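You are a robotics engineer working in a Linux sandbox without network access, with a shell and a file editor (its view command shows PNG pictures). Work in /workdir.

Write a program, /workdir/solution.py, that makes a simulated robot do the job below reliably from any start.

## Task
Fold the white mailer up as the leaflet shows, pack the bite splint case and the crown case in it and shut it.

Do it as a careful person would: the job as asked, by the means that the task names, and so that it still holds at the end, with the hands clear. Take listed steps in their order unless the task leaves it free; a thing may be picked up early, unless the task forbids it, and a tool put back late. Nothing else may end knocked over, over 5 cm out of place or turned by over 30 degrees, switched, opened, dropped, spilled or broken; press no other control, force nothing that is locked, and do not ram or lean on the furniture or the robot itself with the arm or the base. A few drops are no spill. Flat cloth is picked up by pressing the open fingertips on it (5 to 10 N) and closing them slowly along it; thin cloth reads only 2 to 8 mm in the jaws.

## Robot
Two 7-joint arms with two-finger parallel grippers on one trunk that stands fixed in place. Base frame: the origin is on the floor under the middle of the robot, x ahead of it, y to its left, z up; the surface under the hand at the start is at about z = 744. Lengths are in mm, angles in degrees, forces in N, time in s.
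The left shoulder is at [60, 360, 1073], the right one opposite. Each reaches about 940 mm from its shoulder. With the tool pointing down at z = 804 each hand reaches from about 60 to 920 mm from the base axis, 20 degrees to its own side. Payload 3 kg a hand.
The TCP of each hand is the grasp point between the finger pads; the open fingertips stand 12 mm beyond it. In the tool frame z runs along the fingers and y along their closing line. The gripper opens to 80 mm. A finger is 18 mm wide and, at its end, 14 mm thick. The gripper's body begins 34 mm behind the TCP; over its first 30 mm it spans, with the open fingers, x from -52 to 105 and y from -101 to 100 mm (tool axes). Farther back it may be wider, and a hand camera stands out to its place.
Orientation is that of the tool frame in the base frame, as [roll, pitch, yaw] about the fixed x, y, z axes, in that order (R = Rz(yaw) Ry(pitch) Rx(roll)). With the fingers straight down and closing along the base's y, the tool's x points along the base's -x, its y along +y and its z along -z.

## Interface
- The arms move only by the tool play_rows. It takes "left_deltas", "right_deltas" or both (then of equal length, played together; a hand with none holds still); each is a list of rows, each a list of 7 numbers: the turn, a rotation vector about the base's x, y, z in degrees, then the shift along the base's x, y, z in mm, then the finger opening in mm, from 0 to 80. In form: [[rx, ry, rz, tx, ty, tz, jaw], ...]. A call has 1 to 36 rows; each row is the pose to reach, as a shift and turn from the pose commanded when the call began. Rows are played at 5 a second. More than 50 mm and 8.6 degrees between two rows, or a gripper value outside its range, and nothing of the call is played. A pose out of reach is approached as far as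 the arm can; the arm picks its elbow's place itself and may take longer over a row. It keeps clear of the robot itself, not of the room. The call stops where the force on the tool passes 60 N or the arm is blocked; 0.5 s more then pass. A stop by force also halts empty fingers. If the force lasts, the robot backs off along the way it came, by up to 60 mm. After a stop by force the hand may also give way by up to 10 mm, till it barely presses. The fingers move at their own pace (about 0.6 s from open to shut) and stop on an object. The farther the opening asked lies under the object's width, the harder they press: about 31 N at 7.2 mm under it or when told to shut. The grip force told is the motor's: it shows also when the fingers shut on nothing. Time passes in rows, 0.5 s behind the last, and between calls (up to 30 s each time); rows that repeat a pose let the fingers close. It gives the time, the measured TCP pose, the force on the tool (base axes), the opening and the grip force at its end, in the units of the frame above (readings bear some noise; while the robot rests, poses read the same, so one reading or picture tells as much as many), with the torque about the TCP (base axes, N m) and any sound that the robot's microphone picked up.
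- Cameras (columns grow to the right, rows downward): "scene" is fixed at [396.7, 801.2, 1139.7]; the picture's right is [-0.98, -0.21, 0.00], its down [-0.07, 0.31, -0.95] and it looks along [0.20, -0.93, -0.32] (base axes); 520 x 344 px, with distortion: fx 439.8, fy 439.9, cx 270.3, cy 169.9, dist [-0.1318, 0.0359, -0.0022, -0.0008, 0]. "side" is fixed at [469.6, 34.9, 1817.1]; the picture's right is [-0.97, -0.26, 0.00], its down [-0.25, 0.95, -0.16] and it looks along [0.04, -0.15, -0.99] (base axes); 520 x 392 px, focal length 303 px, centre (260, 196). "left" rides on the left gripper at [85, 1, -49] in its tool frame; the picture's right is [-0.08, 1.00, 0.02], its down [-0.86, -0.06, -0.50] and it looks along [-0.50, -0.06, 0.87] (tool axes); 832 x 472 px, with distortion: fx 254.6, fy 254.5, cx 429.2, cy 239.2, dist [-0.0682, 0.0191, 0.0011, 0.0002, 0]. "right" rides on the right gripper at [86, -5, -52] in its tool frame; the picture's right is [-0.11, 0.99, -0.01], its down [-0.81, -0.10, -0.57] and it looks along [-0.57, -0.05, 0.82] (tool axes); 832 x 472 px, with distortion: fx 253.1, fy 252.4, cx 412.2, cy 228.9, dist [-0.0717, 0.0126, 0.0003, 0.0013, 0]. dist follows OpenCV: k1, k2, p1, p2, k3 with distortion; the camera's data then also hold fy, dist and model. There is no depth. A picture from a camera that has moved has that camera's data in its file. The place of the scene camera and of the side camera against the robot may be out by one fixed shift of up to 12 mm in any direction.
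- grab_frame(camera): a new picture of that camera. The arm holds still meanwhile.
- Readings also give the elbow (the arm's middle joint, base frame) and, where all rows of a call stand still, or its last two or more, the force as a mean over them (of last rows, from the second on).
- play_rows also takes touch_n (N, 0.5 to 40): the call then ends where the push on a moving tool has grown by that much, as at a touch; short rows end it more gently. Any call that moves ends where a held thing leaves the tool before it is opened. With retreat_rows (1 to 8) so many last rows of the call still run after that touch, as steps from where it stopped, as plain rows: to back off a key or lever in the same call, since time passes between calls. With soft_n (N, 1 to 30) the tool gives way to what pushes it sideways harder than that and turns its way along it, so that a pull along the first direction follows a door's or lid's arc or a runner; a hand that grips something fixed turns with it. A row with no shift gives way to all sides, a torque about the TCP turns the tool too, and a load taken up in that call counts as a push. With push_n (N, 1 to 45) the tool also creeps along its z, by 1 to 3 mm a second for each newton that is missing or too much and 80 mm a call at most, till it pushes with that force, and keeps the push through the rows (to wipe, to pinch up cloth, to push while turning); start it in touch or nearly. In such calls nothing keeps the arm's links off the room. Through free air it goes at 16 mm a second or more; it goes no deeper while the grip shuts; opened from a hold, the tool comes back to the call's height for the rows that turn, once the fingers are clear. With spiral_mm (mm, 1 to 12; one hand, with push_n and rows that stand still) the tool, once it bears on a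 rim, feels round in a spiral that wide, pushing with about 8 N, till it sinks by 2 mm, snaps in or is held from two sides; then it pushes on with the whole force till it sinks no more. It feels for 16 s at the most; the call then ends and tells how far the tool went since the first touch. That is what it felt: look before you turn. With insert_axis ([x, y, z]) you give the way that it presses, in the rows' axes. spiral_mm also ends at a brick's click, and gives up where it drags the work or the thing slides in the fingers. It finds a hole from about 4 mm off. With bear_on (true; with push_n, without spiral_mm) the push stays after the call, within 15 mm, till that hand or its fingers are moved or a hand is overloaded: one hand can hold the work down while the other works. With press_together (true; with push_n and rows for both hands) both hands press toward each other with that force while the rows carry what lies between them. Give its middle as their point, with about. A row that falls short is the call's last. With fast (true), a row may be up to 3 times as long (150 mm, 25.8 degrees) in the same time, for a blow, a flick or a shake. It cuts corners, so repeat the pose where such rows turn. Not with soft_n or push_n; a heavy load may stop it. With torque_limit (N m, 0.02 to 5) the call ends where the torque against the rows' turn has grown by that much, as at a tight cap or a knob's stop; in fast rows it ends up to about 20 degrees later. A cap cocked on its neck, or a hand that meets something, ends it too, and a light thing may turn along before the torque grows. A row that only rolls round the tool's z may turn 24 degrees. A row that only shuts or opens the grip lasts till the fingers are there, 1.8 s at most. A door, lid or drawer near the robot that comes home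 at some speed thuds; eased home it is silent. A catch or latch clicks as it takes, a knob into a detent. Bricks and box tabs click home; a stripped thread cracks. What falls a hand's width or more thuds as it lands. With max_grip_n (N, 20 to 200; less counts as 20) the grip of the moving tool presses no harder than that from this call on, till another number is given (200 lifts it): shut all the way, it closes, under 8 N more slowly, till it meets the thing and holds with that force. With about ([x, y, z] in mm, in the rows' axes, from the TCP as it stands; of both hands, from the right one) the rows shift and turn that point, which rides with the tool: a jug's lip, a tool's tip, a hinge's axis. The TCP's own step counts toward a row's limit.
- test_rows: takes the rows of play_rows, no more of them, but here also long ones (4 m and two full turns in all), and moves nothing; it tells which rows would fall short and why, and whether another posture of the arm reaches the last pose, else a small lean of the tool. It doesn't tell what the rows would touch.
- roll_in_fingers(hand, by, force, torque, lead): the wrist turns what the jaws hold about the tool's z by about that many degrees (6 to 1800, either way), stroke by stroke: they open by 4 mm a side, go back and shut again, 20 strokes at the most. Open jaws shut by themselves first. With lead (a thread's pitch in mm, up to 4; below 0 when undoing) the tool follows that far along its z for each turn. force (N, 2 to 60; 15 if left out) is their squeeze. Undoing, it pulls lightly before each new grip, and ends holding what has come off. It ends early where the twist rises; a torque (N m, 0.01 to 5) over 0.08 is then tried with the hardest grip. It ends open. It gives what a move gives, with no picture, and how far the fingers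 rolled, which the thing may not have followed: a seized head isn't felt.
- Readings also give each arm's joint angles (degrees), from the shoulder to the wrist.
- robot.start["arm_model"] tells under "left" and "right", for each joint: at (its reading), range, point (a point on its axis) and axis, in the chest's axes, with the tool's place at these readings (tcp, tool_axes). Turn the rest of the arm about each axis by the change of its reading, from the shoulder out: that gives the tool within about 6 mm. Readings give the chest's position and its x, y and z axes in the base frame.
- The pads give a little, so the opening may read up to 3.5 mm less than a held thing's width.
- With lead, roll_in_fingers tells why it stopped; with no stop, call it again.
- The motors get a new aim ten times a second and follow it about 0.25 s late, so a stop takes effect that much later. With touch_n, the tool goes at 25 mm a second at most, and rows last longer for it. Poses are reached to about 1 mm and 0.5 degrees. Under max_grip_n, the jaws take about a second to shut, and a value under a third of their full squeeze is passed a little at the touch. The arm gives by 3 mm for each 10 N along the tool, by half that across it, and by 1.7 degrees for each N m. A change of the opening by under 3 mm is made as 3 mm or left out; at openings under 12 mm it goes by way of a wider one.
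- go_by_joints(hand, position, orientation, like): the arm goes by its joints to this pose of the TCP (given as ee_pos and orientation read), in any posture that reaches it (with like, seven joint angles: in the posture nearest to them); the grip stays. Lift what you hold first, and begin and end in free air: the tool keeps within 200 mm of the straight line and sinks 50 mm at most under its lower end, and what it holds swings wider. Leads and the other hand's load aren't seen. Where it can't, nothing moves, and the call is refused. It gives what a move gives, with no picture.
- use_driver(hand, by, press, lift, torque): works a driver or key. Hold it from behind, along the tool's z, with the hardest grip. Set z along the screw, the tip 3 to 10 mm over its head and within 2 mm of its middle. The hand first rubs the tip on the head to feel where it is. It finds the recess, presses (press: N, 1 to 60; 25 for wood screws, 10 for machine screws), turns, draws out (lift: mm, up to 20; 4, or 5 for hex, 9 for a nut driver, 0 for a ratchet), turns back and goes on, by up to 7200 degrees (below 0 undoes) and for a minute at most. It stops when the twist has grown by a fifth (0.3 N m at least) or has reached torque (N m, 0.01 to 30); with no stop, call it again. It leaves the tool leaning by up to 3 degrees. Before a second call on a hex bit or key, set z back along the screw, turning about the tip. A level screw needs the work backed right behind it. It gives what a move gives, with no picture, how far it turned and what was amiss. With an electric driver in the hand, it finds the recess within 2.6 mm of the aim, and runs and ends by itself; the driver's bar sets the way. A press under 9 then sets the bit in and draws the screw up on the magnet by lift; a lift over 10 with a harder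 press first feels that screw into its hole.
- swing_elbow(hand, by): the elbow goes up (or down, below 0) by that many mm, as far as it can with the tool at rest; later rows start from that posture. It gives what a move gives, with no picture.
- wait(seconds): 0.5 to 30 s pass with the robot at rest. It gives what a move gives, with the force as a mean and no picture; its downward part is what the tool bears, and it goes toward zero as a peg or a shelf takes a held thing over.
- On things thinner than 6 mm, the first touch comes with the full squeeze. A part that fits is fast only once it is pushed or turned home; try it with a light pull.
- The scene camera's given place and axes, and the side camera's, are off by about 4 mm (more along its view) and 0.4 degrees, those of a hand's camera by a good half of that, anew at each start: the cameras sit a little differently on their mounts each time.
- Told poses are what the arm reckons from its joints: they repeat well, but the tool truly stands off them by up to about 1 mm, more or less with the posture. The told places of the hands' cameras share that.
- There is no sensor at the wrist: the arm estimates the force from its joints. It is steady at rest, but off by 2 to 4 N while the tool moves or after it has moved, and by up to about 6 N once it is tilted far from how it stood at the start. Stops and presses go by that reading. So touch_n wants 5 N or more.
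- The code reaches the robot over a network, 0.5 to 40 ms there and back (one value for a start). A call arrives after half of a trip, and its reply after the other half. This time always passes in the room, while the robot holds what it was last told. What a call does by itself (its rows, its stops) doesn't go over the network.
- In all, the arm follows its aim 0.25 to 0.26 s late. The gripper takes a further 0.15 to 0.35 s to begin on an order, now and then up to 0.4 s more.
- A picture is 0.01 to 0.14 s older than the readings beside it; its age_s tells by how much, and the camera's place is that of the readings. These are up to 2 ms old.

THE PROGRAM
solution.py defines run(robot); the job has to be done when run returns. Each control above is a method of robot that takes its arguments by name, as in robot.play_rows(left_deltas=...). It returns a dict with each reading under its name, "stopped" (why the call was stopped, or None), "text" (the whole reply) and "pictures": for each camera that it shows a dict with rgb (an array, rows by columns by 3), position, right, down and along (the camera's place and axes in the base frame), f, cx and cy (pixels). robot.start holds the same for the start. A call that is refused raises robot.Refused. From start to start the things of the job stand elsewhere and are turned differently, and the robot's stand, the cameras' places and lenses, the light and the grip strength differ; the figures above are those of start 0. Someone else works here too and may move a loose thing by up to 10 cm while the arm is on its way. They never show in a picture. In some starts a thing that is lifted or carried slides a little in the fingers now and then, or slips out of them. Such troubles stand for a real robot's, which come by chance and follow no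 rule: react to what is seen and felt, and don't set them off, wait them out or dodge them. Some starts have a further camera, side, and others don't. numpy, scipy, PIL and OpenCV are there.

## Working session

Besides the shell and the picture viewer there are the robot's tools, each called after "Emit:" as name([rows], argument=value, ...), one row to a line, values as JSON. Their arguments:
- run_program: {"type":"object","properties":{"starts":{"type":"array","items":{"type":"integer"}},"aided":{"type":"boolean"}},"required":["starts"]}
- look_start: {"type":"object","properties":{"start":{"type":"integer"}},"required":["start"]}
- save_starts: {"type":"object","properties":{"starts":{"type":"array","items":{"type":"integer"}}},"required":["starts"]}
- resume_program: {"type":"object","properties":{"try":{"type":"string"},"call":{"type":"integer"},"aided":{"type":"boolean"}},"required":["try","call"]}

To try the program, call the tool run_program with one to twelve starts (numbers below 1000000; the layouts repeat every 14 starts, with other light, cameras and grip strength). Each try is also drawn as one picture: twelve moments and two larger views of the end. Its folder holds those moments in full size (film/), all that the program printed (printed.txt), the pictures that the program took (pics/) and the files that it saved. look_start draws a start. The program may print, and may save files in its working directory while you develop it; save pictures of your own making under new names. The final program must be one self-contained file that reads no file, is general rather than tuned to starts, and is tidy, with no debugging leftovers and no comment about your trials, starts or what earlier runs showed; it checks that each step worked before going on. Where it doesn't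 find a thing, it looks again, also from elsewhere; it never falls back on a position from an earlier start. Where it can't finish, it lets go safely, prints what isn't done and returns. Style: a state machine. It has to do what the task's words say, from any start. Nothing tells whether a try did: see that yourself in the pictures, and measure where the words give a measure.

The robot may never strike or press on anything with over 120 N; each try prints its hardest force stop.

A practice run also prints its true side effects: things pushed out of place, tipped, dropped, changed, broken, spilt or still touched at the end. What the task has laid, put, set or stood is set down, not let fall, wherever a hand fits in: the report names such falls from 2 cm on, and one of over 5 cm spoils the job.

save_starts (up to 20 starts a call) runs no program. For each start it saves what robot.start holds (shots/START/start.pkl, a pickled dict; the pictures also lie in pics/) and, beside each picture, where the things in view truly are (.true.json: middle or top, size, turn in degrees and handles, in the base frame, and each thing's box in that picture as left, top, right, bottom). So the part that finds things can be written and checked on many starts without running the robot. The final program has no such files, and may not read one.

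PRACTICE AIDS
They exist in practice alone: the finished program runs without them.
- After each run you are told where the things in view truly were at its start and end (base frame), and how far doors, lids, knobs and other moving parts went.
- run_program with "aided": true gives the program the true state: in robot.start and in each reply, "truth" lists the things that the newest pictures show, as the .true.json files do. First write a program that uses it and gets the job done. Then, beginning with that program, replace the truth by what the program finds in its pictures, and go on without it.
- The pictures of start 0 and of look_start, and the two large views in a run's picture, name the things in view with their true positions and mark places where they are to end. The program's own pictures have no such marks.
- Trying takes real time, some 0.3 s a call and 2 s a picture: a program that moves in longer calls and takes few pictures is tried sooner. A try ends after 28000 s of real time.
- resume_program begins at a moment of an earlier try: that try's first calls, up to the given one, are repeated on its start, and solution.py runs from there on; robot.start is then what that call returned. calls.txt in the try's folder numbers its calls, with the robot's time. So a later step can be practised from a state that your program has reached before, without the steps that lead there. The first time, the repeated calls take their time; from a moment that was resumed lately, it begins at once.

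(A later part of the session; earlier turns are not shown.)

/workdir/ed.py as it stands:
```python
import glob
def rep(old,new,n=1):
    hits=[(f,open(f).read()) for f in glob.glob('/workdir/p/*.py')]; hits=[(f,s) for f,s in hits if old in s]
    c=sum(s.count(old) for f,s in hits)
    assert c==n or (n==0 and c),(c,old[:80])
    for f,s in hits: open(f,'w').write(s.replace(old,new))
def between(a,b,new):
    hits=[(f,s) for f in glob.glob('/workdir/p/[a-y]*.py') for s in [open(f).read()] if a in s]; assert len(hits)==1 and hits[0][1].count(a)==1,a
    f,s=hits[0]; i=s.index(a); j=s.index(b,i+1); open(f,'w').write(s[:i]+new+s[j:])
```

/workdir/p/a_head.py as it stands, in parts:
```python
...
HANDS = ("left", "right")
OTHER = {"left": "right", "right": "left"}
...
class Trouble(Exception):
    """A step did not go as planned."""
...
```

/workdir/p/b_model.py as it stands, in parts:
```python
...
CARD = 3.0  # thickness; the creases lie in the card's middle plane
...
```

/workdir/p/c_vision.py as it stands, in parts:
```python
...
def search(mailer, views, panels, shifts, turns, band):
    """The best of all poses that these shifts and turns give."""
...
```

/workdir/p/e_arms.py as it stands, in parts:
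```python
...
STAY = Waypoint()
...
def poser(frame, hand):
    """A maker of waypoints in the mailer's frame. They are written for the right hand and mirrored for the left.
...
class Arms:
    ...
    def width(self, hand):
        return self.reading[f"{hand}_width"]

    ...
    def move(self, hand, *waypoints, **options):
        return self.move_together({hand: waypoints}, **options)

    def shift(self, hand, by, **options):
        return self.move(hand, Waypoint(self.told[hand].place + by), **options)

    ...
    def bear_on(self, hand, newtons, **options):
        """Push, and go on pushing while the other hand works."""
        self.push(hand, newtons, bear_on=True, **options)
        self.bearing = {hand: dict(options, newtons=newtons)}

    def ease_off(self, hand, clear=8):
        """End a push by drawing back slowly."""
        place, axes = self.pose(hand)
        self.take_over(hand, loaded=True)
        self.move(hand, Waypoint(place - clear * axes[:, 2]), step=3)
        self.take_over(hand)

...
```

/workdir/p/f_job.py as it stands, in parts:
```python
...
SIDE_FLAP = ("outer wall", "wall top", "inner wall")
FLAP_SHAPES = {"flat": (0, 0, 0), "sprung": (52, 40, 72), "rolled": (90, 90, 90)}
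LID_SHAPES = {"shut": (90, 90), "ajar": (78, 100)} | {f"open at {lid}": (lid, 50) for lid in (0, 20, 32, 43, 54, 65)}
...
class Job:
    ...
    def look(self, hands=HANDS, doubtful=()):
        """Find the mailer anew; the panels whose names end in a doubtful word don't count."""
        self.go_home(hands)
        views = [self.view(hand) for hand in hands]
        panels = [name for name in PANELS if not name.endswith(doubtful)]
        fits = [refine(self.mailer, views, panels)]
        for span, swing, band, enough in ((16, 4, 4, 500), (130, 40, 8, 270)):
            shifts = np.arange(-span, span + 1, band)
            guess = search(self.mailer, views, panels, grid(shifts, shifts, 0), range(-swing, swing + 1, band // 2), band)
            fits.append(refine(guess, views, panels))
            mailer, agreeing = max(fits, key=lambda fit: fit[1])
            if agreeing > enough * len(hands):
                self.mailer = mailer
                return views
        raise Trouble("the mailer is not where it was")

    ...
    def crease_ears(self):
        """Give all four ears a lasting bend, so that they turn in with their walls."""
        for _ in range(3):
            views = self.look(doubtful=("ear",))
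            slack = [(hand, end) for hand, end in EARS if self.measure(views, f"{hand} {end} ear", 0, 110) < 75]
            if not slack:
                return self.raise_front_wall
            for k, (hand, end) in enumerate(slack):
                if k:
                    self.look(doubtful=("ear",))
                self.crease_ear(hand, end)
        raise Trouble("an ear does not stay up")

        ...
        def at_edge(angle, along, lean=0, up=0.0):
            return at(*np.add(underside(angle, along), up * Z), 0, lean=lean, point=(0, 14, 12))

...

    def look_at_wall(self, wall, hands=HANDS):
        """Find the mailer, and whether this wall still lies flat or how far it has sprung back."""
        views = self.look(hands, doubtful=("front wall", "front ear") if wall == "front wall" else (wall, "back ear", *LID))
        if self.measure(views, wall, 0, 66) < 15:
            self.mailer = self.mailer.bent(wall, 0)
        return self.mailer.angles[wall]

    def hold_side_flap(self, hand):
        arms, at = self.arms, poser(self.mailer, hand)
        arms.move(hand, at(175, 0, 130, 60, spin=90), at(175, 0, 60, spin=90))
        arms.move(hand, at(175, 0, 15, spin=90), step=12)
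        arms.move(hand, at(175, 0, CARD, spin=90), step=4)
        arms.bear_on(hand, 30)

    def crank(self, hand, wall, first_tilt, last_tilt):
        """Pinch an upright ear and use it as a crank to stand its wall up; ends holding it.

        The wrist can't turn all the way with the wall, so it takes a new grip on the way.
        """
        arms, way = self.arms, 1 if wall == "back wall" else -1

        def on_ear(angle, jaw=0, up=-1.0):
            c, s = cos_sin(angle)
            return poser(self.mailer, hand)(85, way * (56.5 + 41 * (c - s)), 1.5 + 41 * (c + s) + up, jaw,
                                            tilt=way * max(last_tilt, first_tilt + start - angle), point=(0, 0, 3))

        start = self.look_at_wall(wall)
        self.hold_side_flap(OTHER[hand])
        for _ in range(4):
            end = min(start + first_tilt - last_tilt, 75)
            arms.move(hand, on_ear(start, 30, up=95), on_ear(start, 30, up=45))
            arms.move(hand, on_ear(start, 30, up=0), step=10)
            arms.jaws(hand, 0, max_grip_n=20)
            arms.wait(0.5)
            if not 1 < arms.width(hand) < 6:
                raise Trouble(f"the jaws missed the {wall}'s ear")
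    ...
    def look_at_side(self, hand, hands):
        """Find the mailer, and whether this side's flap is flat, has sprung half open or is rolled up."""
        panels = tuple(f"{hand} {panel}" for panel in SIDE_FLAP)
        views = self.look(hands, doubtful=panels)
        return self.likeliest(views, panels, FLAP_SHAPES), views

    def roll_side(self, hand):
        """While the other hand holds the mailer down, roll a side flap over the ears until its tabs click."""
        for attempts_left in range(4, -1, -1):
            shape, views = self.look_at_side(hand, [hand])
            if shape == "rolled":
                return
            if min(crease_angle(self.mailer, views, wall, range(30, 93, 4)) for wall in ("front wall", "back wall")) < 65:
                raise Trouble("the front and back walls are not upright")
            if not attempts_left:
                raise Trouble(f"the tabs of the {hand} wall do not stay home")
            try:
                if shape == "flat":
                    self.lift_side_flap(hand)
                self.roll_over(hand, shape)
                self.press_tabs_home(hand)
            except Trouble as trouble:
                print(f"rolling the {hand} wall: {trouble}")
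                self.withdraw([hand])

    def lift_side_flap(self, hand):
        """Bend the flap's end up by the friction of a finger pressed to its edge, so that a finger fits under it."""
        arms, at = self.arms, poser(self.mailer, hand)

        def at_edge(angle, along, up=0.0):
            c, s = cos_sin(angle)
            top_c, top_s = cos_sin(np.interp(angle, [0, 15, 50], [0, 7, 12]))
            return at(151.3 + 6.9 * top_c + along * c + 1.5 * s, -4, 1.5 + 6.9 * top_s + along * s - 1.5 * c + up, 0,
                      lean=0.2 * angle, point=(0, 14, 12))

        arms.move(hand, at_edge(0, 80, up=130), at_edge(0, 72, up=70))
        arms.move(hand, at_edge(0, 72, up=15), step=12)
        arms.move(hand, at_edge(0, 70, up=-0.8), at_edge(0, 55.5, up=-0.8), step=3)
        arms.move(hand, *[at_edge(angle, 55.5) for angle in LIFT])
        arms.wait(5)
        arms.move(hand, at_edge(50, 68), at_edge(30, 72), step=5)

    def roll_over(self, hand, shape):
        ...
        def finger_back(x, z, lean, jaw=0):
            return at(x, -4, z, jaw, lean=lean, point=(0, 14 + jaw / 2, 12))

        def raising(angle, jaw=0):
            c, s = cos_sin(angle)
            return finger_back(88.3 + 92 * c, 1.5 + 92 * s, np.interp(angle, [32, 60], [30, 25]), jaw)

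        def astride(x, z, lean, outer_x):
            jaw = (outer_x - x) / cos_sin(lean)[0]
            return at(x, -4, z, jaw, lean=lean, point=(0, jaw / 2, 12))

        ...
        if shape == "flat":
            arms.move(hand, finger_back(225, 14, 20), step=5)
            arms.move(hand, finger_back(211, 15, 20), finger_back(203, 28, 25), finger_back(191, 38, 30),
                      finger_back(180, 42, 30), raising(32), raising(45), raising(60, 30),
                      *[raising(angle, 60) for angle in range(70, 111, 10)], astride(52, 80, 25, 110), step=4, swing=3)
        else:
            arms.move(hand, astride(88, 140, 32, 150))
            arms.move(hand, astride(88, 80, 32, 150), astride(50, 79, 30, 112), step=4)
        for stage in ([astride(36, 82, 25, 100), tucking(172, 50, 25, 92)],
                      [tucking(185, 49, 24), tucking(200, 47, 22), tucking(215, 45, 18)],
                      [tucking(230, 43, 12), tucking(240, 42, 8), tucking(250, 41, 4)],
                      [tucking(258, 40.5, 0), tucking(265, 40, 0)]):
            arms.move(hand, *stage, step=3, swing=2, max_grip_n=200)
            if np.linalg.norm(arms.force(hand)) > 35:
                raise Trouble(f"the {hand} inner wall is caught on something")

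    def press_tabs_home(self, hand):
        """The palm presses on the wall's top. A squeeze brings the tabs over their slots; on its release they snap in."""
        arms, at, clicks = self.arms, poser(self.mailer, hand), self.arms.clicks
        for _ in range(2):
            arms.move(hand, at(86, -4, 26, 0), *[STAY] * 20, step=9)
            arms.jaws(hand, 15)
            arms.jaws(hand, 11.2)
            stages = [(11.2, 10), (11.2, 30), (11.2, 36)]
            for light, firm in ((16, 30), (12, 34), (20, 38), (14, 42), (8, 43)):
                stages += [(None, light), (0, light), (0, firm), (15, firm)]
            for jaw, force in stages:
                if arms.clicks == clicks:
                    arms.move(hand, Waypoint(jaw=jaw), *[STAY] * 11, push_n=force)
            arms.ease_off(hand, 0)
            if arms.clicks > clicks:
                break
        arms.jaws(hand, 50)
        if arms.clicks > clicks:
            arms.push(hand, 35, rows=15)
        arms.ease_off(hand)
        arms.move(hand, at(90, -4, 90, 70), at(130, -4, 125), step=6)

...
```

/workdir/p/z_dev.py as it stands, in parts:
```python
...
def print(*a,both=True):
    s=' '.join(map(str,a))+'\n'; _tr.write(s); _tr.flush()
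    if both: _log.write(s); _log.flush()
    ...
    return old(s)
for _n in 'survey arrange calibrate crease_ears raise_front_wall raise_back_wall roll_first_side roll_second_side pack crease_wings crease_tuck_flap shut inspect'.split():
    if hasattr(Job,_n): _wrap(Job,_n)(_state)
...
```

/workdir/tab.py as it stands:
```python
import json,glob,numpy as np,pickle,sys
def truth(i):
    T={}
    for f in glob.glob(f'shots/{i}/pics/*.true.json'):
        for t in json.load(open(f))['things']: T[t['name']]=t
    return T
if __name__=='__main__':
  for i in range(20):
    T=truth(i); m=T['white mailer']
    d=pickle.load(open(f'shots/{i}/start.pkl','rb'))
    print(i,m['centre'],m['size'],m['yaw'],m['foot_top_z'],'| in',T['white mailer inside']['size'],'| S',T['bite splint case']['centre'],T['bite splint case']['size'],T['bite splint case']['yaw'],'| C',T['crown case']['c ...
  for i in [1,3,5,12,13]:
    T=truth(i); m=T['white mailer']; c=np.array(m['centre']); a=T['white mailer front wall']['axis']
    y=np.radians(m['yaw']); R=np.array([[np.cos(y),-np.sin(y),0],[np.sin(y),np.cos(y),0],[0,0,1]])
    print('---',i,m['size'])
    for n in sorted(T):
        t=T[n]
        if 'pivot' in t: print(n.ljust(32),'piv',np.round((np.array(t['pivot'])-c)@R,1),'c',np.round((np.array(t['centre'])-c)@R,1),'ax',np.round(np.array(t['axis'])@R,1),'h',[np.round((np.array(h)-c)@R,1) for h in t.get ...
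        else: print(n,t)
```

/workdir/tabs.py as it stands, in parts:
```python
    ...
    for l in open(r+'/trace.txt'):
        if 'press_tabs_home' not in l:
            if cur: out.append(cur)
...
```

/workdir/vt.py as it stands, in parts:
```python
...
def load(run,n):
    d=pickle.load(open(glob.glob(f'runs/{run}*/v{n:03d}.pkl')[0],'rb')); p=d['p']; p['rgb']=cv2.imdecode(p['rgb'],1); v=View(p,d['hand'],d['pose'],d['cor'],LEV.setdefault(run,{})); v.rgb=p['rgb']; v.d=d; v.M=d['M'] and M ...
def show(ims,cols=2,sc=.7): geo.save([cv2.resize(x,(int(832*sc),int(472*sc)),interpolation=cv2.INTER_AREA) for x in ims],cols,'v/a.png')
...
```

```bash
cd /workdir && ./tr 203 277 078_start61 | grep -v go_home | sed -E 's/ e[0-9-]+,[0-9]+ j[0-9-]+,[0-9-]+//g; s/^ +//; s/\|r [^F]*F/|r/; s/ w0\.[0-9] \|/ |/; s/press_tabs_home/pth/' | cut -c1-140 | head -64; cat tabs.py
```

```text
203 let_ear_go:1054 |l -86.5,18.7,120.6 F -0,-1,0 w15.5 |r -2,-6,35 | RFe=97 RBe=97 @-0.8,-0.6,-0.3 y1.8
== roll_first_side call 203 t491
look 205 moved -1.4,-0.6 1.5 L 460 @0.6,0.0,-0.3 y0.3 B=81 RFe=97 RBe=97
shape left outer wall flat [1952, 3355, 3533] B=81 RFe=97 RBe=97
206 lift_side_flap:1136 |l -244.2,-3.8,69.8 F -0,-0,1 |r -3,-5,34 w0.0 | B=81 RFe=97 RBe=97 @0.6,1.0,-0.3 y0.3
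207 lift_side_flap:1137 |l -244.7,-4.2,14.9 F 0,-0,5 |r -3,-6,34 w0.0 | B=81 RFe=97 RBe=97 @0.6,1.0,-0.3 y0.3
208 lift_side_flap:1138 |l -230.9,-4.2,0.5 F -9,-1,9 |r -3,-5,34 w0.0 | B=81 RFe=97 RBe=97 @0.6,1.0,-0.3 y0.3
209 lift_side_flap:1139 |l -209.1,-4.6,42.0 F -1,1,0 |r -4,-2,33 w0.0 | F=92 B=83 RFe=116 RBe=111 @13.7,2.7,-0.3 y0.3
210 lift_side_flap:1140 |l -209.3,-4.5,41.9 F -0,1,0 |r -4,-2,33 w0.0 | F=92 B=83 RFe=116 RBe=112 @13.7,2.7,-0.3 y0.3
211 lift_side_flap:1141 |l -236.0,-4.2,35.6 F -2,-0,1 |r -5,-3,36 w0.0 | F=92 B=84 RFe=116 RBe=112 @13.7,2.7,-0.3 y0.3
212 roll_over:1163 |l -239.6,-3.7,9.2 F -0,-1,2 |r -4,-3,35 w0.0 | F=92 B=84 RFe=116 RBe=112 @13.7,2.7,-0.3 y0.3
213 roll_over:1164 |l -138.6,-4.5,73.0 F -2,2,0 w60.1 |r -5,-2,35 | RFe=116 RBe=112 @13.7,2.7,-0.3 y0.3
214 roll_over:1164 |l -81.6,-4.3,65.7 F -2,0,2 w63.0 |r -5,-2,34 | F=92 RFe=116 RBe=112 @13.7,2.7,-0.3 y0.3
215 roll_over:1174 |l -62.9,-4.1,61.3 F -2,0,2 w65.9 |r -5,-3,35 | F=92 B=84 RFe=116 RBe=112 @13.7,2.7,-0.3 y0.3
216 roll_over:1174 |l -68.2,-4.2,34.8 F -0,0,4 w48.9 |r -5,-2,34 | F=92 B=84 RFe=116 RBe=112 @13.7,2.7,-0.3 y0.3
217 roll_over:1174 |l -79.4,-3.9,27.8 F 1,0,2 w23.9 |r -5,-2,35 | F=92 RFe=116 RBe=112 @13.7,2.7,-0.3 y0.3
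218 roll_over:1174 |l -84.0,-4.2,28.1 F 4,1,6 w13.4 |r -6,-1,34 | F=92 LFe=79 RFe=116 RBe=112 @13.7,2.7,-0.3 y0.3
219 pth:1182 |l -84.4,-3.6,27.7 F 6,2,7 w5.0 |r -6,-2,34 | F=93 LFe=73 RFe=116 RBe=112 @13.7,2.7,-0.3 y0.3
220 pth:1183 |l -83.8,-3.3,28.1 F 1,1,2 w15.3 |r -6,-2,34 | F=93 LFe=75 RFe=117 RBe=112 @13.7,2.7,-0.3 y0.3
221 pth:1184 |l -83.8,-3.8,28.5 F 1,2,2 w11.3 |r -6,-2,34 | F=93 LFe=75 RFe=117 RBe=112 @13.7,2.7,-0.3 y0.3
222 pth:1190 |l -83.7,-2.3,8.4 F -2,0,8 w11.3 |r -6,-2,34 | F=92 B=84 LFe=75 RFe=117 RBe=112 @13.7,2.7,-0.3 y0.3
223 pth:1190 |l -83.0,-0.3,6.9 F -4,-2,29 w11.3 |r -6,-1,33 | F=93 B=84 LFe=75 RFe=117 RBe=112 @13.7,2.7,-0.3 y0.3
224 pth:1190 |l -82.6,0.1,6.7 F -4,-6,38 w11.3 |r -5,-2,34 | F=93 B=84 LFe=75 RFe=117 RBe=113 @13.7,2.7,-0.3 y0.3
225 pth:1190 |l -83.1,-0.4,6.8 F -1,3,17 w11.5 |r -5,-3,35 | F=92 B=84 LFe=75 RFe=117 RBe=113 @13.7,2.7,-0.3 y0.3
226 pth:1190 |l -83.2,-0.6,6.8 F -1,3,16 w3.8 |r -5,-2,34 | F=92 B=84 LFe=76 RFe=117 LBe=86 RBe=113 @13.7,2.7,-0.3 y0.3
227 pth:1190 |l -82.5,-0.4,6.8 F -2,-3,30 w3.8 |r -5,-2,34 | F=92 B=84 LFe=76 RFe=117 LBe=87 RBe=113 @13.7,2.7,-0.3 y0.3
228 pth:1190 |l -82.5,-0.1,6.5 F -2,-3,30 w14.7 |r -5,-1,34 | F=93 B=84 LFe=76 RFe=117 RBe=113 @13.7,2.7,-0.3 y0.3
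229 pth:1190 |l -83.3,-0.8,6.8 F 1,2,12 w14.7 |r -5,-2,34 | F=92 B=84 LFe=76 RFe=117 RBe=113 @13.7,2.7,-0.3 y0.3
230 pth:1190 |l -83.2,-0.9,6.8 F 2,1,12 w4.0 |r -5,-2,34 | F=92 B=84 LFe=76 RFe=117 LBe=86 RBe=113 @13.7,2.7,-0.3 y0.3
231 pth:1190 |l -82.4,-0.6,6.9 F -2,-4,34 w3.8 |r -5,-2,34 | F=93 B=84 LFe=76 RFe=117 LBe=87 RBe=113 @13.7,2.7,-0.3 y0.3
232 pth:1190 |l -81.8,-0.4,6.8 F -2,-3,34 w14.7 |r -5,-2,34 | F=93 B=84 LFe=76 RFe=117 RBe=113 @13.7,2.7,-0.3 y0.3
233 pth:1190 |l -82.2,-0.5,6.8 F -0,2,20 w14.9 |r -5,-2,34 | F=92 B=84 LFe=76 RFe=117 RBe=113 @13.7,2.7,-0.3 y0.3
234 pth:1190 |l -82.4,-0.5,6.9 F 1,1,20 w3.8 |r -5,-2,34 | F=92 B=84 LFe=76 RFe=117 LBe=87 RBe=113 @13.7,2.7,-0.3 y0.3
235 pth:1190 |l -81.9,-0.3,6.9 F -3,-5,38 w3.8 |r -4,-1,33 | F=92 B=84 LFe=77 RFe=117 LBe=87 RBe=113 @13.7,2.7,-0.3 y0.3
236 pth:1190 |l -81.8,-0.3,6.7 F -1,-4,38 w14.5 |r -5,-1,33 | F=92 B=84 LFe=77 RFe=118 RBe=113 @13.7,2.7,-0.3 y0.3
237 pth:1190 |l -83.0,-0.7,7.0 F 2,4,16 w14.7 |r -5,-3,34 | F=92 B=84 LFe=76 RFe=118 RBe=113 @13.7,2.7,-0.3 y0.3
238 pth:1190 |l -83.2,-0.9,7.0 F 1,2,14 w4.0 |r -5,-2,34 | F=92 B=84 LFe=75 RFe=118 LBe=86 RBe=113 @13.7,2.7,-0.3 y0.3
239 pth:1190 |l -82.1,-0.1,6.9 F -4,-4,42 w3.8 |r -5,-1,33 | F=93 B=84 LFe=76 RFe=118 LBe=87 RBe=113 @14.7,2.6,-0.3 y0.3
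240 pth:1190 |l -81.6,0.2,6.8 F -2,-4,42 w14.7 |r -5,-1,33 | F=93 B=84 LFe=76 RFe=118 RBe=114 @14.7,2.6,-0.3 y0.3
241 pth:1190 |l -84.0,-2.2,6.9 F 2,3,7 w14.7 |r -5,-3,34 | F=92 B=84 LFe=74 RFe=118 RBe=114 @14.6,1.6,-0.3 y0.3
242 pth:1190 |l -83.3,-2.1,6.9 F 2,5,6 w4.0 |r -4,-3,35 | F=92 B=84 LFe=74 RFe=118 LBe=85 RBe=114 @14.6,1.6,-0.3 y0.3
243 pth:1190 |l -81.8,-0.1,6.7 F -4,-5,43 w3.8 |r -4,-1,34 | F=93 B=84 LFe=75 RFe=118 LBe=86 RBe=114 @15.7,2.6,-0.3 y0.3
244 pth:1190 |l -81.4,0.0,6.5 F -3,-5,43 w14.9 |r -4,-1,33 | F=93 B=84 LFe=76 RFe=119 RBe=114 @15.7,2.6,-0.3 y0.3
245 pth:1191 |l -83.3,-0.8,6.8 F 2,6,13 w14.9 |r -4,-3,35 | F=92 B=84 LFe=74 RFe=119 RBe=114 @14.7,2.6,-0.3 y0.3
246 pth:1182 |l -85.9,-7.6,17.6 F 4,4,-8 w5.2 |r -3,-3,36 | F=93 B=85 LFe=70 RFe=120 RBe=115 Ro=3 @13.6,0.7,3.7 y1.3 TIL
247 pth:1183 |l -85.3,-7.4,16.4 F -1,1,-1 w14.7 |r -3,-3,35 | F=93 LFe=72 RFe=121 RBe=115 @15.6,-0.4,-0.3 y1.3
248 pth:1184 |l -85.3,-7.7,15.9 F -1,1,-0 w11.8 |r -3,-3,35 | F=93 LFe=72 RFe=121 RBe=115 @15.6,-0.4,-0.3 y1.3
249 pth:1190 |l -84.8,-5.6,7.5 F -2,1,10 w11.8 |r -3,-2,34 | F=93 B=85 LFe=73 RFe=121 RBe=115 @15.6,-0.4,-0.3 y1.3
250 pth:1190 |l -83.5,-4.8,6.6 F -4,-3,31 w11.8 |r -4,-1,34 | F=93 B=85 LFe=73 RFe=121 RBe=116 @15.6,0.6,-0.3 y1.3
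251 pth:1190 |l -83.2,-4.7,6.5 F -5,-5,38 w11.8 |r -4,-1,33 | F=93 B=85 LFe=73 RFe=121 RBe=116 @15.6,0.6,-0.3 y1.3
252 pth:1190 |l -83.8,-4.9,6.6 F -2,1,15 w11.8 |r -3,-2,34 | F=93 B=85 LFe=73 RFe=121 RBe=116 @15.6,0.6,-0.3 y1.3
253 pth:1190 |l -83.6,-5.0,6.6 F -2,1,15 w4.2 |r -3,-2,34 | F=93 B=85 LFe=72 RFe=122 LBe=86 RBe=116 @16.6,-0.4,-0.3 y1.3
254 pth:1190 |l -83.2,-4.9,6.5 F -4,-3,31 w4.2 |r -4,-1,34 | F=93 B=85 LFe=72 RFe=122 LBe=86 RBe=116 @16.6,0.6,-0.3 y1.3
255 pth:1190 |l -82.9,-4.7,6.5 F -3,-3,30 w15.1 |r -4,-1,33 | F=93 B=85 LFe=72 RFe=122 RBe=116 @16.6,0.6,-0.3 y1.3
256 pth:1190 |l -83.5,-5.1,6.6 F -1,3,12 w15.1 |r -3,-2,34 | F=93 B=85 LFe=72 RFe=122 RBe=116 @16.6,-0.4,-0.3 y1.3
257 pth:1190 |l -83.5,-5.5,6.5 F -1,2,13 w4.2 |r -3,-2,34 | F=93 B=85 LFe=72 RFe=122 LBe=86 RBe=116 @16.6,-0.4,-0.3 y1.3
258 pth:1190 |l -83.0,-5.4,6.5 F -5,-5,33 w4.2 |r -4,-1,33 | F=93 B=85 LFe=72 RFe=122 LBe=86 RBe=116 @16.6,-0.4,-0.3 y1.3
259 pth:1190 |l -82.9,-5.2,6.2 F -2,-5,35 w15.1 |r -4,-1,33 | F=93 B=85 LFe=72 RFe=122 RBe=116 @16.6,-0.4,-0.3 y1.3
260 pth:1190 |l -83.4,-5.2,6.3 F -3,-0,20 w15.1 |r -3,-2,34 | F=93 B=85 LFe=72 RFe=122 RBe=116 @16.6,-0.4,-0.3 y1.3
261 pth:1190 |l -83.4,-5.4,6.3 F -3,-1,19 w4.2 |r -3,-2,34 | F=92 B=85 LFe=72 RFe=122 LBe=86 RBe=116 @16.6,-0.4,-0.3 y1.3
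262 pth:1190 |l -83.0,-5.3,6.2 F -4,-8,38 w4.2 |r -4,-1,33 | F=93 B=85 LFe=72 RFe=122 LBe=87 RBe=116 @16.6,-0.4,-0.3 y1.3
263 pth:1190 |l -83.0,-5.2,6.1 F -3,-7,39 w15.1 |r -4,-1,33 | F=93 B=85 LFe=72 RFe=122 RBe=116 @16.6,-0.4,-0.3 y1.3
264 pth:1190 |l -83.8,-5.3,6.4 F -1,1,14 w15.1 |r -3,-2,34 | F=93 B=85 LFe=72 RFe=122 RBe=116 @16.6,-0.4,-0.3 y1.3
265 pth:1190 |l -83.8,-5.4,6.4 F -1,2,14 w4.2 |r -3,-2,34 | F=92 B=85 LFe=71 RFe=122 LBe=86 RBe=116 @16.6,-0.4,-0.3 y1.3
import glob,re,sys,os
for r in sorted(sum((glob.glob('runs/'+a) for a in sys.argv[1:]),[])):
    out=[];cur=None;seen=0
    for l in open(r+'/trace.txt'):
        if 'press_tabs_home' not in l:
            if cur: out.append(cur)
            cur=None; seen=0; continue
        if cur is None: cur=''
        if seen: continue
        if 'click' in l: cur+=' CLICK'; seen=1; continue
        if 'NOTE' in l: continue
        m=[m for m in re.finditer(r'\|([lr]) (\S+),(\S+),(\S+) F (\S+),(\S+),(\S+) w(\S+)',l) if 15<float(m[4])<35]
        if not m: continue
        m=m[0]; H=m[1].upper(); g=lambda k:int((re.search(H+k+r'=(\d+)',l) or [0,90])[1])
        if not cur: cur=H
        cur+=f" {m[7]}/{float(m[8]):.0f}:{g('t')}{g('t')+g('i')-180:+d}"
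    for c in out[:3]: print(os.path.basename(r)[:3],r.split('start')[1],c[:400])
```

```bash
cd /workdir && cat > lifts.py <<'E'
import glob,re,sys,os
for r in sorted(sum((glob.glob('runs/'+a) for a in sys.argv[1:]),[])):
    L=[l for l in open(r+'/trace.txt') if 'NOTE' not in l]; out=[]
    for i,l in enumerate(L):
        if 'lift_side_flap' in l and 'lift_side_flap' not in L[i+1]:
            at=lambda k:(re.search(r'@(\S+?),',L[k]) or [0,'?'])[1]
            f=[m for m in re.finditer(r'\|([lr]) (\S+),(\S+),(\S+) F (\S+),(\S+),(\S+) w',L[i-3]) if abs(float(m[2]))>200]
            j=next((k for k in range(i,len(L)) if 'press_tabs_home' in L[k]),i)
            w=[m[8] for m in re.finditer(r'\|([lr]) (\S+),(\S+),(\S+) F (\S+),(\S+),(\S+) w(\S+)',L[j]) if 15<float(m[4])<35]
            out.append(f"{f[0][1] if f else '?'} F{f[0][5] if f else '?'} x {at(i-4)}>{at(i-3)}>{at(i)}>{at(j)} w{w[:1]}")
    print(os.path.basename(r),' | '.join(out[:3]))
E
python lifts.py '06[056]*' '078*'; cat > t.py <<'E'
from vt import *
ims=[]
for n in (205,277,416,515):
    fs=[int(f[-7:-4]) for f in glob.glob('runs/078_start61/v???.pkl')]; n=min(fs,key=lambda k:abs(k-n))
    v=load('078_start61',n); ims.append(v.rgb)
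show(ims)
E
python t.py
```

```text
060_start12 r F9 x -0.8>-0.8>-0.8>-0.8 w['9.0'] | l F-10 x 1.0>1.0>1.0>0.0 w['9.0']
060_start13 r F9 x -0.8>-0.8>-1.9>-0.9 w['8.8'] | l F-8 x 0.8>0.8>0.8>-0.2 w['8.8']
060_start8 r F8 x -1.5>-1.5>-3.5>-1.5 w['9.0'] | l F-13 x 0.7>0.7>1.8>-1.2 w['8.7']
060_start9 l F-5 x 0.6>0.6>1.6>0.6 w['9.0'] | r F7 x -1.8>-1.8>-1.8>1.2 w['8.7']
065_start42 r F10 x -1.7>-1.7>-1.7>-0.7 w['8.6'] | l F-8 x 1.3>1.3>1.3>0.3 w['8.6']
065_start43 r F8 x -1.5>-1.5>-2.5>-1.5 w['9.4'] | l F-9 x 0.7>0.7>0.7>-1.3 w['8.9']
065_start44 l F-8 x 0.8>0.8>3.8>2.8 w['9.0'] | r F11 x 0.1>0.1>-1.9>1.1 w['8.8']
065_start45 l F-10 x 1.0>1.0>3.0>1.0 w['9.2'] | r F10 x -0.9>-0.9>-1.9>0.1 w['8.8']
065_start46 l F-8 x 0.5>0.5>0.5>1.5 w['8.6'] | r F13 x -0.4>-0.4>-0.4>0.6 w['8.6']
065_start47 l F-12 x 1.3>1.3>2.3>2.4 w['9.0'] | r F9 x 0.1>0.1>-0.9>1.1 w['8.8']
066_start48 r F7 x -1.7>-1.7>-3.8>-1.8 w['8.9'] | l F-13 x 0.9>0.9>0.9>-0.2 w['8.7']
066_start49 r F8 x -1.7>-1.7>-1.7>-1.7 w['12.1'] | l F-7 x 1.2>1.2>1.2>-0.8 w['8.8']
066_start50 r F10 x -0.5>-0.5>-0.5>-0.5 w['8.7']
066_start51 r F7 x -1.3>-1.3>-2.3>-1.3 w['9.0'] | l F-7 x 0.9>0.9>0.9>-1.1 w['8.8']
066_start52 l F-7 x 0.6>2.6>4.6>2.6 w['9.2'] | r F9 x -0.3>-1.3>-1.3>-1.3 w['8.9']
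066_start53 r F11 x -0.9>-0.9>-1.9>-1.9 w['8.9'] | l F-13 x -0.8>-0.8>0.2>-0.8 w['9.0']
066_start54 r F10 x -1.5>-1.5>-2.5>-1.5 w['9.0'] | l F-9 x 0.4>0.4>0.3>-0.7 w['9.0']
066_start55 r F7 x -0.2>-2.2>-4.2>-2.2 w['9.2'] | l F-9 x 0.7>1.7>1.7>0.7 w['9.2']
078_start50 r F9 x 0.1>0.1>-0.9>-0.9 w['9.0'] | l F-9 x 0.9>0.8>0.8>0.8 w['9.0']
078_start56 r F10 x -0.9>-0.9>-1.9>-1.9 w['9.2'] | l F-9 x 0.8>0.8>1.8>0.8 w['9.2']
078_start57 l F-13 x 0.4>1.4>1.4>1.4 w['8.7'] | r F11 x -0.4>-0.4>-0.4>-0.4 w['8.7']
078_start58 l F-6 x 1.6>1.6>1.6>1.6 w['8.7'] | r F12 x -1.1>-1.1>-1.1>-0.1 w['8.7']
078_start59 l F-7 x 1.0>2.0>4.0>4.0 w['9.2'] | r F8 x -1.9>-1.9>-1.9>0.1 w['8.8']
078_start60 l F-9 x 0.8>1.8>4.8>3.9 w['9.0'] | r F6 x -1.6>-1.6>-1.5>-0.5 w['8.6']
078_start61 l F-9 x 0.6>0.6>13.7>13.7 w['5.0'] | l F-8 x 0.9>1.9>1.9>4.0 w['2.9'] | l F-5 x -1.7>-1.7>-1.7>-1.7 w['2.7']
078_start62 r F9 x -0.2>-1.2>-4.2>-2.3 w['9.1'] | l F-10 x 0.1>1.1>1.1>0.1 w['8.7']
```

View /workdir/v/a.png

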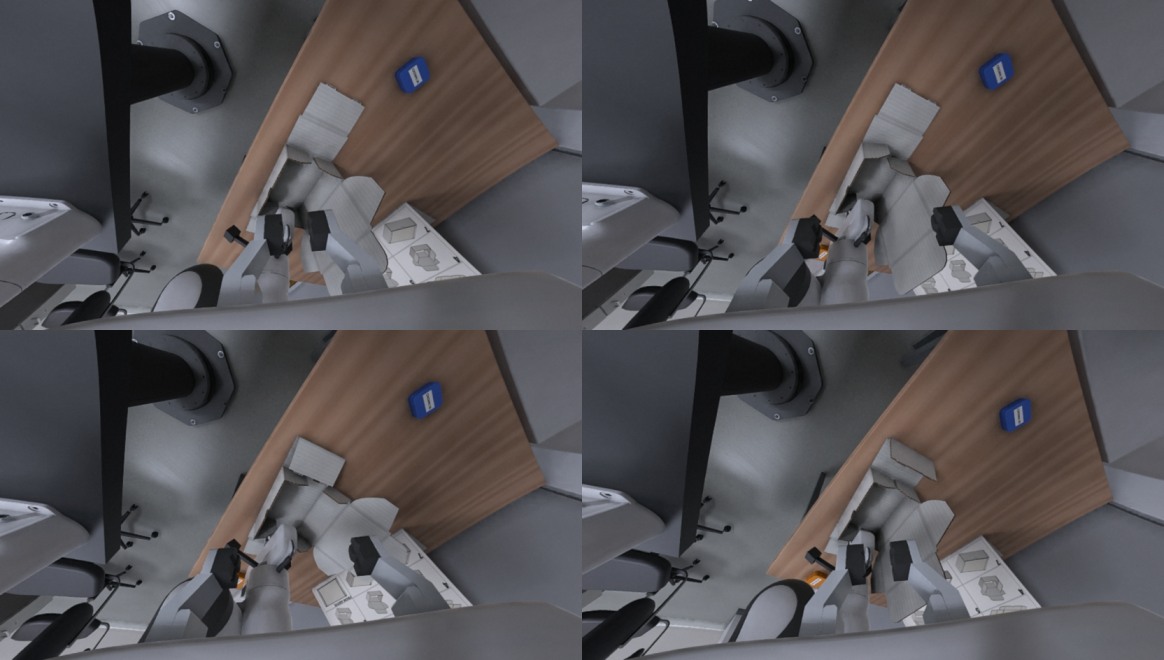

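```bash
cd /workdir && cat > /tmp/e.py <<'E'
from ed import *
rep('''FLAP_SHAPES = {"flat": (0, 0, 0), "sprung": (52, 40, 72), "rolled": (90, 90, 90)}''',
'''FLAP_SHAPES = {"flat": (0, 0, 0), "lifted": (0, 3, 27), "curled": (15, 15, 55), "sprung": (52, 40, 72),
               "rolled": (90, 90, 90)}''')
rep('''            if not slack:
                return self.raise_front_wall
''','''            if not slack:
                return self.lift_first_flap
''')
rep('''    def look_at_wall(self, wall, hands=HANDS):''','''    def lift_first_flap(self):
        """Lift the end of the flap that is rolled first, while the other hand can still press on the floor panel."""
        arms, hand, helper = self.arms, self.lead, OTHER[self.lead]
        if self.look_at_side(hand, HANDS)[0] != "flat":
            return self.raise_front_wall
        self.hold_flat(helper, 40, spin=0)
        self.lift_side_flap(hand)
        arms.ease_off(helper)
        arms.shift(helper, 90 * Z)
        return self.lift_first_flap

    def look_at_wall(self, wall, hands=HANDS):''')
between("    def hold_side_flap(self, hand):","    def crank(",'''    def hold_flat(self, hand, x, spin):
        """Press the flat card to the table with both fingertips."""
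        arms, at = self.arms, poser(self.mailer, hand)
        arms.move(hand, at(x, 0, 130, 60, spin=spin), at(x, 0, 60, spin=spin))
        arms.move(hand, at(x, 0, 15, spin=spin), step=12)
        arms.move(hand, at(x, 0, CARD, spin=spin), step=4)
        arms.bear_on(hand, 30)

''')
rep("self.hold_side_flap(OTHER[hand])","self.hold_flat(OTHER[hand], 175, spin=90)")
rep('''        arms.move(hand, at_edge(50, 68), at_edge(30, 72), step=5)
''','''        arms.move(hand, at_edge(50, 68), at_edge(30, 72), at_edge(30, 80, up=25), step=5)
''')
between('''        if shape == "flat":
            arms.move(hand, finger_back(225, 14, 20), step=5)''',"        for stage in ([astride(36",'''        if shape == "sprung":
            arms.move(hand, astride(88, 140, 32, 150))
            arms.move(hand, astride(88, 80, 32, 150), astride(50, 79, 30, 112), step=4)
        else:
            arms.move(hand, finger_back(230, 100, 20), finger_back(228, 50, 20))
            arms.move(hand, finger_back(225, 14, 20), step=8)
            arms.move(hand, finger_back(211, 15, 20), finger_back(203, 28, 25), finger_back(191, 38, 30),
                      finger_back(180, 42, 30), raising(32), raising(45), raising(60, 30),
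                      *[raising(angle, 60) for angle in range(70, 111, 10)], astride(52, 80, 25, 110), step=4, swing=3)
''')
rep('''            arms.move(hand, at(86, -4, 26, 0), *[STAY] * 20, step=9)
''','''            arms.move(hand, at(86, -4, 26, 0), *[STAY] * 20, step=9)
            if arms.width(hand) < 7:
                raise Trouble("the wall is not between the jaws")
''')
rep("(130, 40, 8, 270)","(130, 40, 8, 200)")
rep("crease_ears raise_front_wall","crease_ears lift_first_flap raise_front_wall")
E
python /tmp/e.py && sed -i "s/'crease_ears':'ears',/'crease_ears':'ears','lift_first_flap':'LF',/; s/\"  shape lid shut\"))/\"  shape lid shut\")) or 'wall lifted' in l/" lg && ./mk resume=078_start61:121 state=lift_first_flap stop=pack
```

```text
(no output)
```

Emit:
resume_program(try="078_start61", call=121, aided=true)

```text
start 61: the program ran to its end; ended at 483 s after 96 calls; force stops 0; side effects: none; picture: runs/079_start61/film.png
truly, at the start (base frame, mm): white mailer middle [614.0, 45.0, 750.0], turned -156.0 degrees; bite splint case middle [566.0, -357.0, 759.0], turned 80.0 degrees; white mailer inside top [615.0, 42.0, 752.0], turned -156.0 degrees; crown case middle [642.0, 340.0, 758.0], turned -21.0 degrees; white mailer right lid wing middle [594.0, -155.0, 750.0], turned to 0.0 degrees (shut 90.0, open 0.0); white mailer right back ear middle [549.0, -79.0, 750.0], turned to 0.0 degrees (shut 90.0, open 0.0); white mailer left front ear middle [679.0, 169.0, 750.0], turned to -0.0 degrees (shut 90.0, open 0.0); white mailer front wall middle [578.0, 125.0, 750.0], turned to 0.0 degrees (shut 90.0, open 0.0); white mailer tuck flap middle [719.0, -189.0, 750.0], turned to -0.0 degrees (shut 90.0, open 0.0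); white mailer lid middle [686.0, -114.0, 750.0], turned to -0.0 degrees (shut 90.0, open 0.0); white mailer back wall middle [650.0, -35.0, 750.0], turned to -0.0 degrees (shut 90.0, open 0.0); white mailer right inner wall middle [441.0, -32.0, 750.0], turned to -0.0 degrees (shut 90.0, open 0.0); white mailer right wall top middle [473.0, -18.0, 750.0], turned to -0.0 degrees (shut 90.0, open 0.0); white mailer right outer wall middle [504.0, -4.0, 750.0], turned to -0.0 degrees (shut 90.0, open 0.0); white mailer right front ear middle [478.0, 79.0, 750.0], turned to -0.0 degrees (shut 90.0, open 0.0); white mailer left outer wall middle [723.0, 95.0, 750.0], turned to -0.0 degrees (shut 90.0, open 0.0)
truly, at the end (base frame, mm): white mailer middle [561.0, 38.0, 765.0], turned -88.0 degrees; bite splint case middle [566.0, -357.0, 759.0], turned 80.0 degrees; white mailer inside top [566.0, 38.0, 765.0], turned -88.0 degrees; crown case middle [642.0, 340.0, 758.0], turned -21.0 degrees; white mailer right front ear middle [520.0, -47.0, 817.0], turned to 93.5 degrees (shut 90.0, open 0.0); white mailer left front ear middle [514.0, 120.0, 817.0], turned to 92.9 degrees (shut 90.0, open 0.0); white mailer front wall middle [494.0, 36.0, 807.0], turned to 50.7 degrees (shut 90.0, open 0.0); white mailer left inner wall middle [557.0, 226.0, 774.0], turned to 17.9 degrees (shut 90.0, open 0.0); white mailer right wall top middle [567.0, -117.0, 765.0], turned to -0.3 degrees (shut 90.0, open 0.0); white mailer right outer wall middle [565.0, -82.0, 765.0], turned to -0.0 degrees (shut 90.0, open 0.0); white mailer left wall top middle [556.0, 193.0, 765.0], turned to -0.5 degrees (shut 90.0, open 0.0); white mailer left outer wall middle [557.0, 158.0, 765.0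], turned to 0.3 degrees (shut 90.0, open 0.0); white mailer right inner wall middle [568.0, -151.0, 765.0], turned to 0.2 degrees (shut 90.0, open 0.0); white mailer right back ear middle [649.0, -42.0, 776.0], turned to 93.7 degrees (shut 90.0, open 0.0); white mailer left back ear middle [643.0, 126.0, 776.0], turned to 90.3 degrees (shut 90.0, open 0.0); white mailer back wall middle [648.0, 41.0, 751.0], turned to 15.4 degrees (shut 90.0, open 0.0)
truly, parts that move: white mailer right lid wing turns from 90 (shut) to 0 (open) degrees: 0 at the start, 0 to 0.2 on the way, 0.2 at the end; white mailer right back ear turns from 90 (shut) to 0 (open) degrees: 0 at the start, 0 to 158.3 on the way, 93.7 at the end; white mailer left front ear turns from 90 (shut) to 0 (open) degrees: -0 at the start, -0 to 160.4 on the way, 92.9 at the end; white mailer front wall turns from 90 (shut) to 0 (open) degrees: 0 at the start, 0 to 89.1 on the way, 50.7 at the end; white mailer tuck flap turns from 90 (shut) to 0 (open) degrees: -0 at the start, -0 to -0 on the way, -0 at the end; white mailer lid turns from 90 (shut) to 0 (open) degrees: -0 at the start, -1.2 to -0 on the way, -1.2 at the end; white mailer back wall turns from 90 (shut) to 0 (open) degrees: -0 at the start, -0 to 45.4 on the way, 15.4 at the end; white mailer right inner wall turns from 90 (shut) to 0 (open) degrees: -0 at the start, -0 to 0.8 on the way, 0.2 at the end
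```

```bash
cd /workdir && grep -v "^  measure" $(ls -dtr runs/* | tail -1)/log.txt | sed -E 's/ [LR][FB]e=9[2-9]//g' | cut -c1-150; python lifts.py '079*'; python tabs.py '079*' '078*'
```

```text
== lift_first_flap call 121 t298
  look 124 moved 0.3,-0.1 0.0 L 1470 @-2.0,0.2,-0.3 y0.0
== lift_first_flap call 136 t330
  look 139 moved 0.4,0.2 0.1 L 1455 @-1.4,-0.0,-0.3 y-0.0 Li=18
  shape left outer wall lifted [2610, 2425, 3609, 4476, 5064] Li=18
== raise_front_wall call 139 t332
  look 142 moved 0.0,-0.2 0.1 L 1145 @-1.4,0.1,-0.3 y-0.1 Li=18
  look 158 moved -4.3,2.7 -1.1 L 415 @1.9,2.5,-0.3 y1.0 F=25 Li=18
  look 175 moved -0.9,0.3 2.9 L 1265 @-1.5,0.2,-0.3 y0.1 F=51 Li=18
== raise_back_wall call 175 t411
  look 178 moved -0.2,-0.2 0.1 L 970 @-1.4,0.4,-0.3 y0.0 F=51 Li=18
  look 192 moved -5.3,4.6 2.0 L 375 @2.9,-3.3,-0.3 y-2.0 F=51 B=15 Li=18
raise back wall: the jaws missed the back wall's ear
== raise_back_wall call 205 t472
  look 208 moved 0.0,0.0 0.0 L 210 @3.9,-2.4,14.7 y-2.0 TILT15 F=51 B=15 Li=18
raise back wall: the mailer is not where it was
== raise_back_wall call 208 t474
  look 211 moved 0.0,0.0 0.0 L 195 @3.9,-2.4,14.7 y-2.0 TILT15 F=51 B=15 Li=18
raise back wall: the mailer is not where it was
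== raise_back_wall call 211 t477
  look 214 moved 0.0,0.0 0.0 L 230 @3.9,-2.4,14.7 y-2.0 TILT15 F=51 B=15 Li=18
raise back wall: the mailer is not where it was
== raise_back_wall call 214 t480
  look 217 moved 0.0,0.0 0.0 L 205 @3.9,-2.4,14.7 y-2.0 TILT15 F=51 B=15 Li=18
raise back wall: the mailer is not where it was
Not done: the step 'raise back wall' and all that follows it. The mailer is not packed and shut.
END t482 F=51 B=15 Li=18 bite  398,-25,10 y-14 crown -292,99,9 y-25
079_start61 l F-15 x -3.0>-2.0>-1.0>-1.0 w[]
078 50 R -1/9:58+0 -1/15:54-5 -2/12:54-4 12/12:55-4 30/13:69-4 36/13:70-5 16/13:70-4 17/9:69+0 28/9:69+0 28/15:70-1 11/15:69-2 11/9:69+0 33/9:69+0 35/15:72-1 21/15:72-1 20/9:72+0 37/9:75+1 CLICK
078 50 L -0/9:58-1 1/15:54-4 -1/12:55-2 11/12:66-2 30/11:69-2 38/12:69-2 16/12:70-1 17/9:71+0 30/9:72+0 CLICK
078 56 R 5/9:69+0 0/16:69-5 -1/12:69-3 9/12:69-2 32/12:70-2 36/12:70-2 16/12:70-1 16/9:70+0 29/9:70+0 29/15:72-1 14/15:71-1 10/9:71+0 32/9:71+0 33/15:73-1 20/15:72-1 19/9:73+0 CLICK
078 56 L 3/9:70+0 -2/16:69-6 0/10:69-1 9/12:69-4 29/12:69-4 34/12:70-3 16/12:70-3 16/9:72+0 CLICK
078 57 L 3/9:57-1 -0/15:53-5 -1/11:53-4 10/11:55-4 30/12:67-3 36/12:70-3 16/12:70-3 16/9:68+0 30/9:68+0 30/15:70-1 11/15:69-2 13/9:73+0 34/9:73+0 CLICK
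078 57 R 4/9:58+0 -0/15:52-6 -1/11:53-5 11/11:56-3 30/12:70-3 36/12:70-3 14/12:70-3 18/9:68+0 27/9:68+0 30/15:69-1 12/15:69-1 13/9:72+0 32/9:72+0 CLICK
078 58 L 2/9:57+0 1/15:53-5 -1/11:54-3 10/11:56-4 31/12:70-3 36/12:70-3 15/12:70-3 17/9:72+0 31/9:72+0 CLICK
078 58 R -1/9:57-1 -3/15:52-6 -2/11:54-4 -2/11:54-4 10/11:63-2 29/11:70-2 36/11:70-3 17/11:70-2 15/9:74+0 31/9:74+1 CLICK
078 59 L 6/9:70+0 -0/16:69-5 -1/12:69-2 11/12:70-3 31/12:70-3 36/12:70-3 18/12:70-3 16/9:71+0 CLICK
078 59 R -0/9:59+0 -0/15:56-4 -2/12:56-3 10/11:69-2 30/11:69-2 36/11:69-2 16/11:70-2 16/9:71+0 30/9:71+0 CLICK
078 60 L 3/9:69+0 -2/15:68-5 -1/11:68-3 10/11:70-2 31/11:70-2 36/11:70-2 17/11:70-2 16/9:68+0 29/9:68+0 CLICK
078 60 R 0/9:57-1 0/15:56-3 -2/11:56-2 9/11:69-2 29/11:70-2 37/11:70-2 16/11:70-2 16/9:72+0 30/9:72+0 CLICK
078 61 L 7/5:90+0 2/15:90+0 2/11:90+0 -8/5:90+0 -1/15:90+0 -0/12:90+0
078 61 L 4/3:104-17 2/15:109-19 2/11:111-18 9/11:113-12 -9/3:76+1
078 61 L 1/3:90-15 1/15:90-15 1/11:90-15 -8/3:82+2 -0/15:87-5 -0/11:90-4
078 62 R 4/9:69+1 -1/15:68-6 -0/11:70-2 10/11:70-2 30/11:70-2 36/11:70-3 15/11:70-2 18/9:69+0 30/9:69+0 30/15:70-1 11/15:70-1 11/9:70+0 36/9:70+0 CLICK
078 62 L 2/9:59-1 1/15:56-4 1/11:56-3 10/11:67-3 31/11:70-3 36/11:70-2 17/11:70-2 14/9:70+0 30/9:70+0 CLICK
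```

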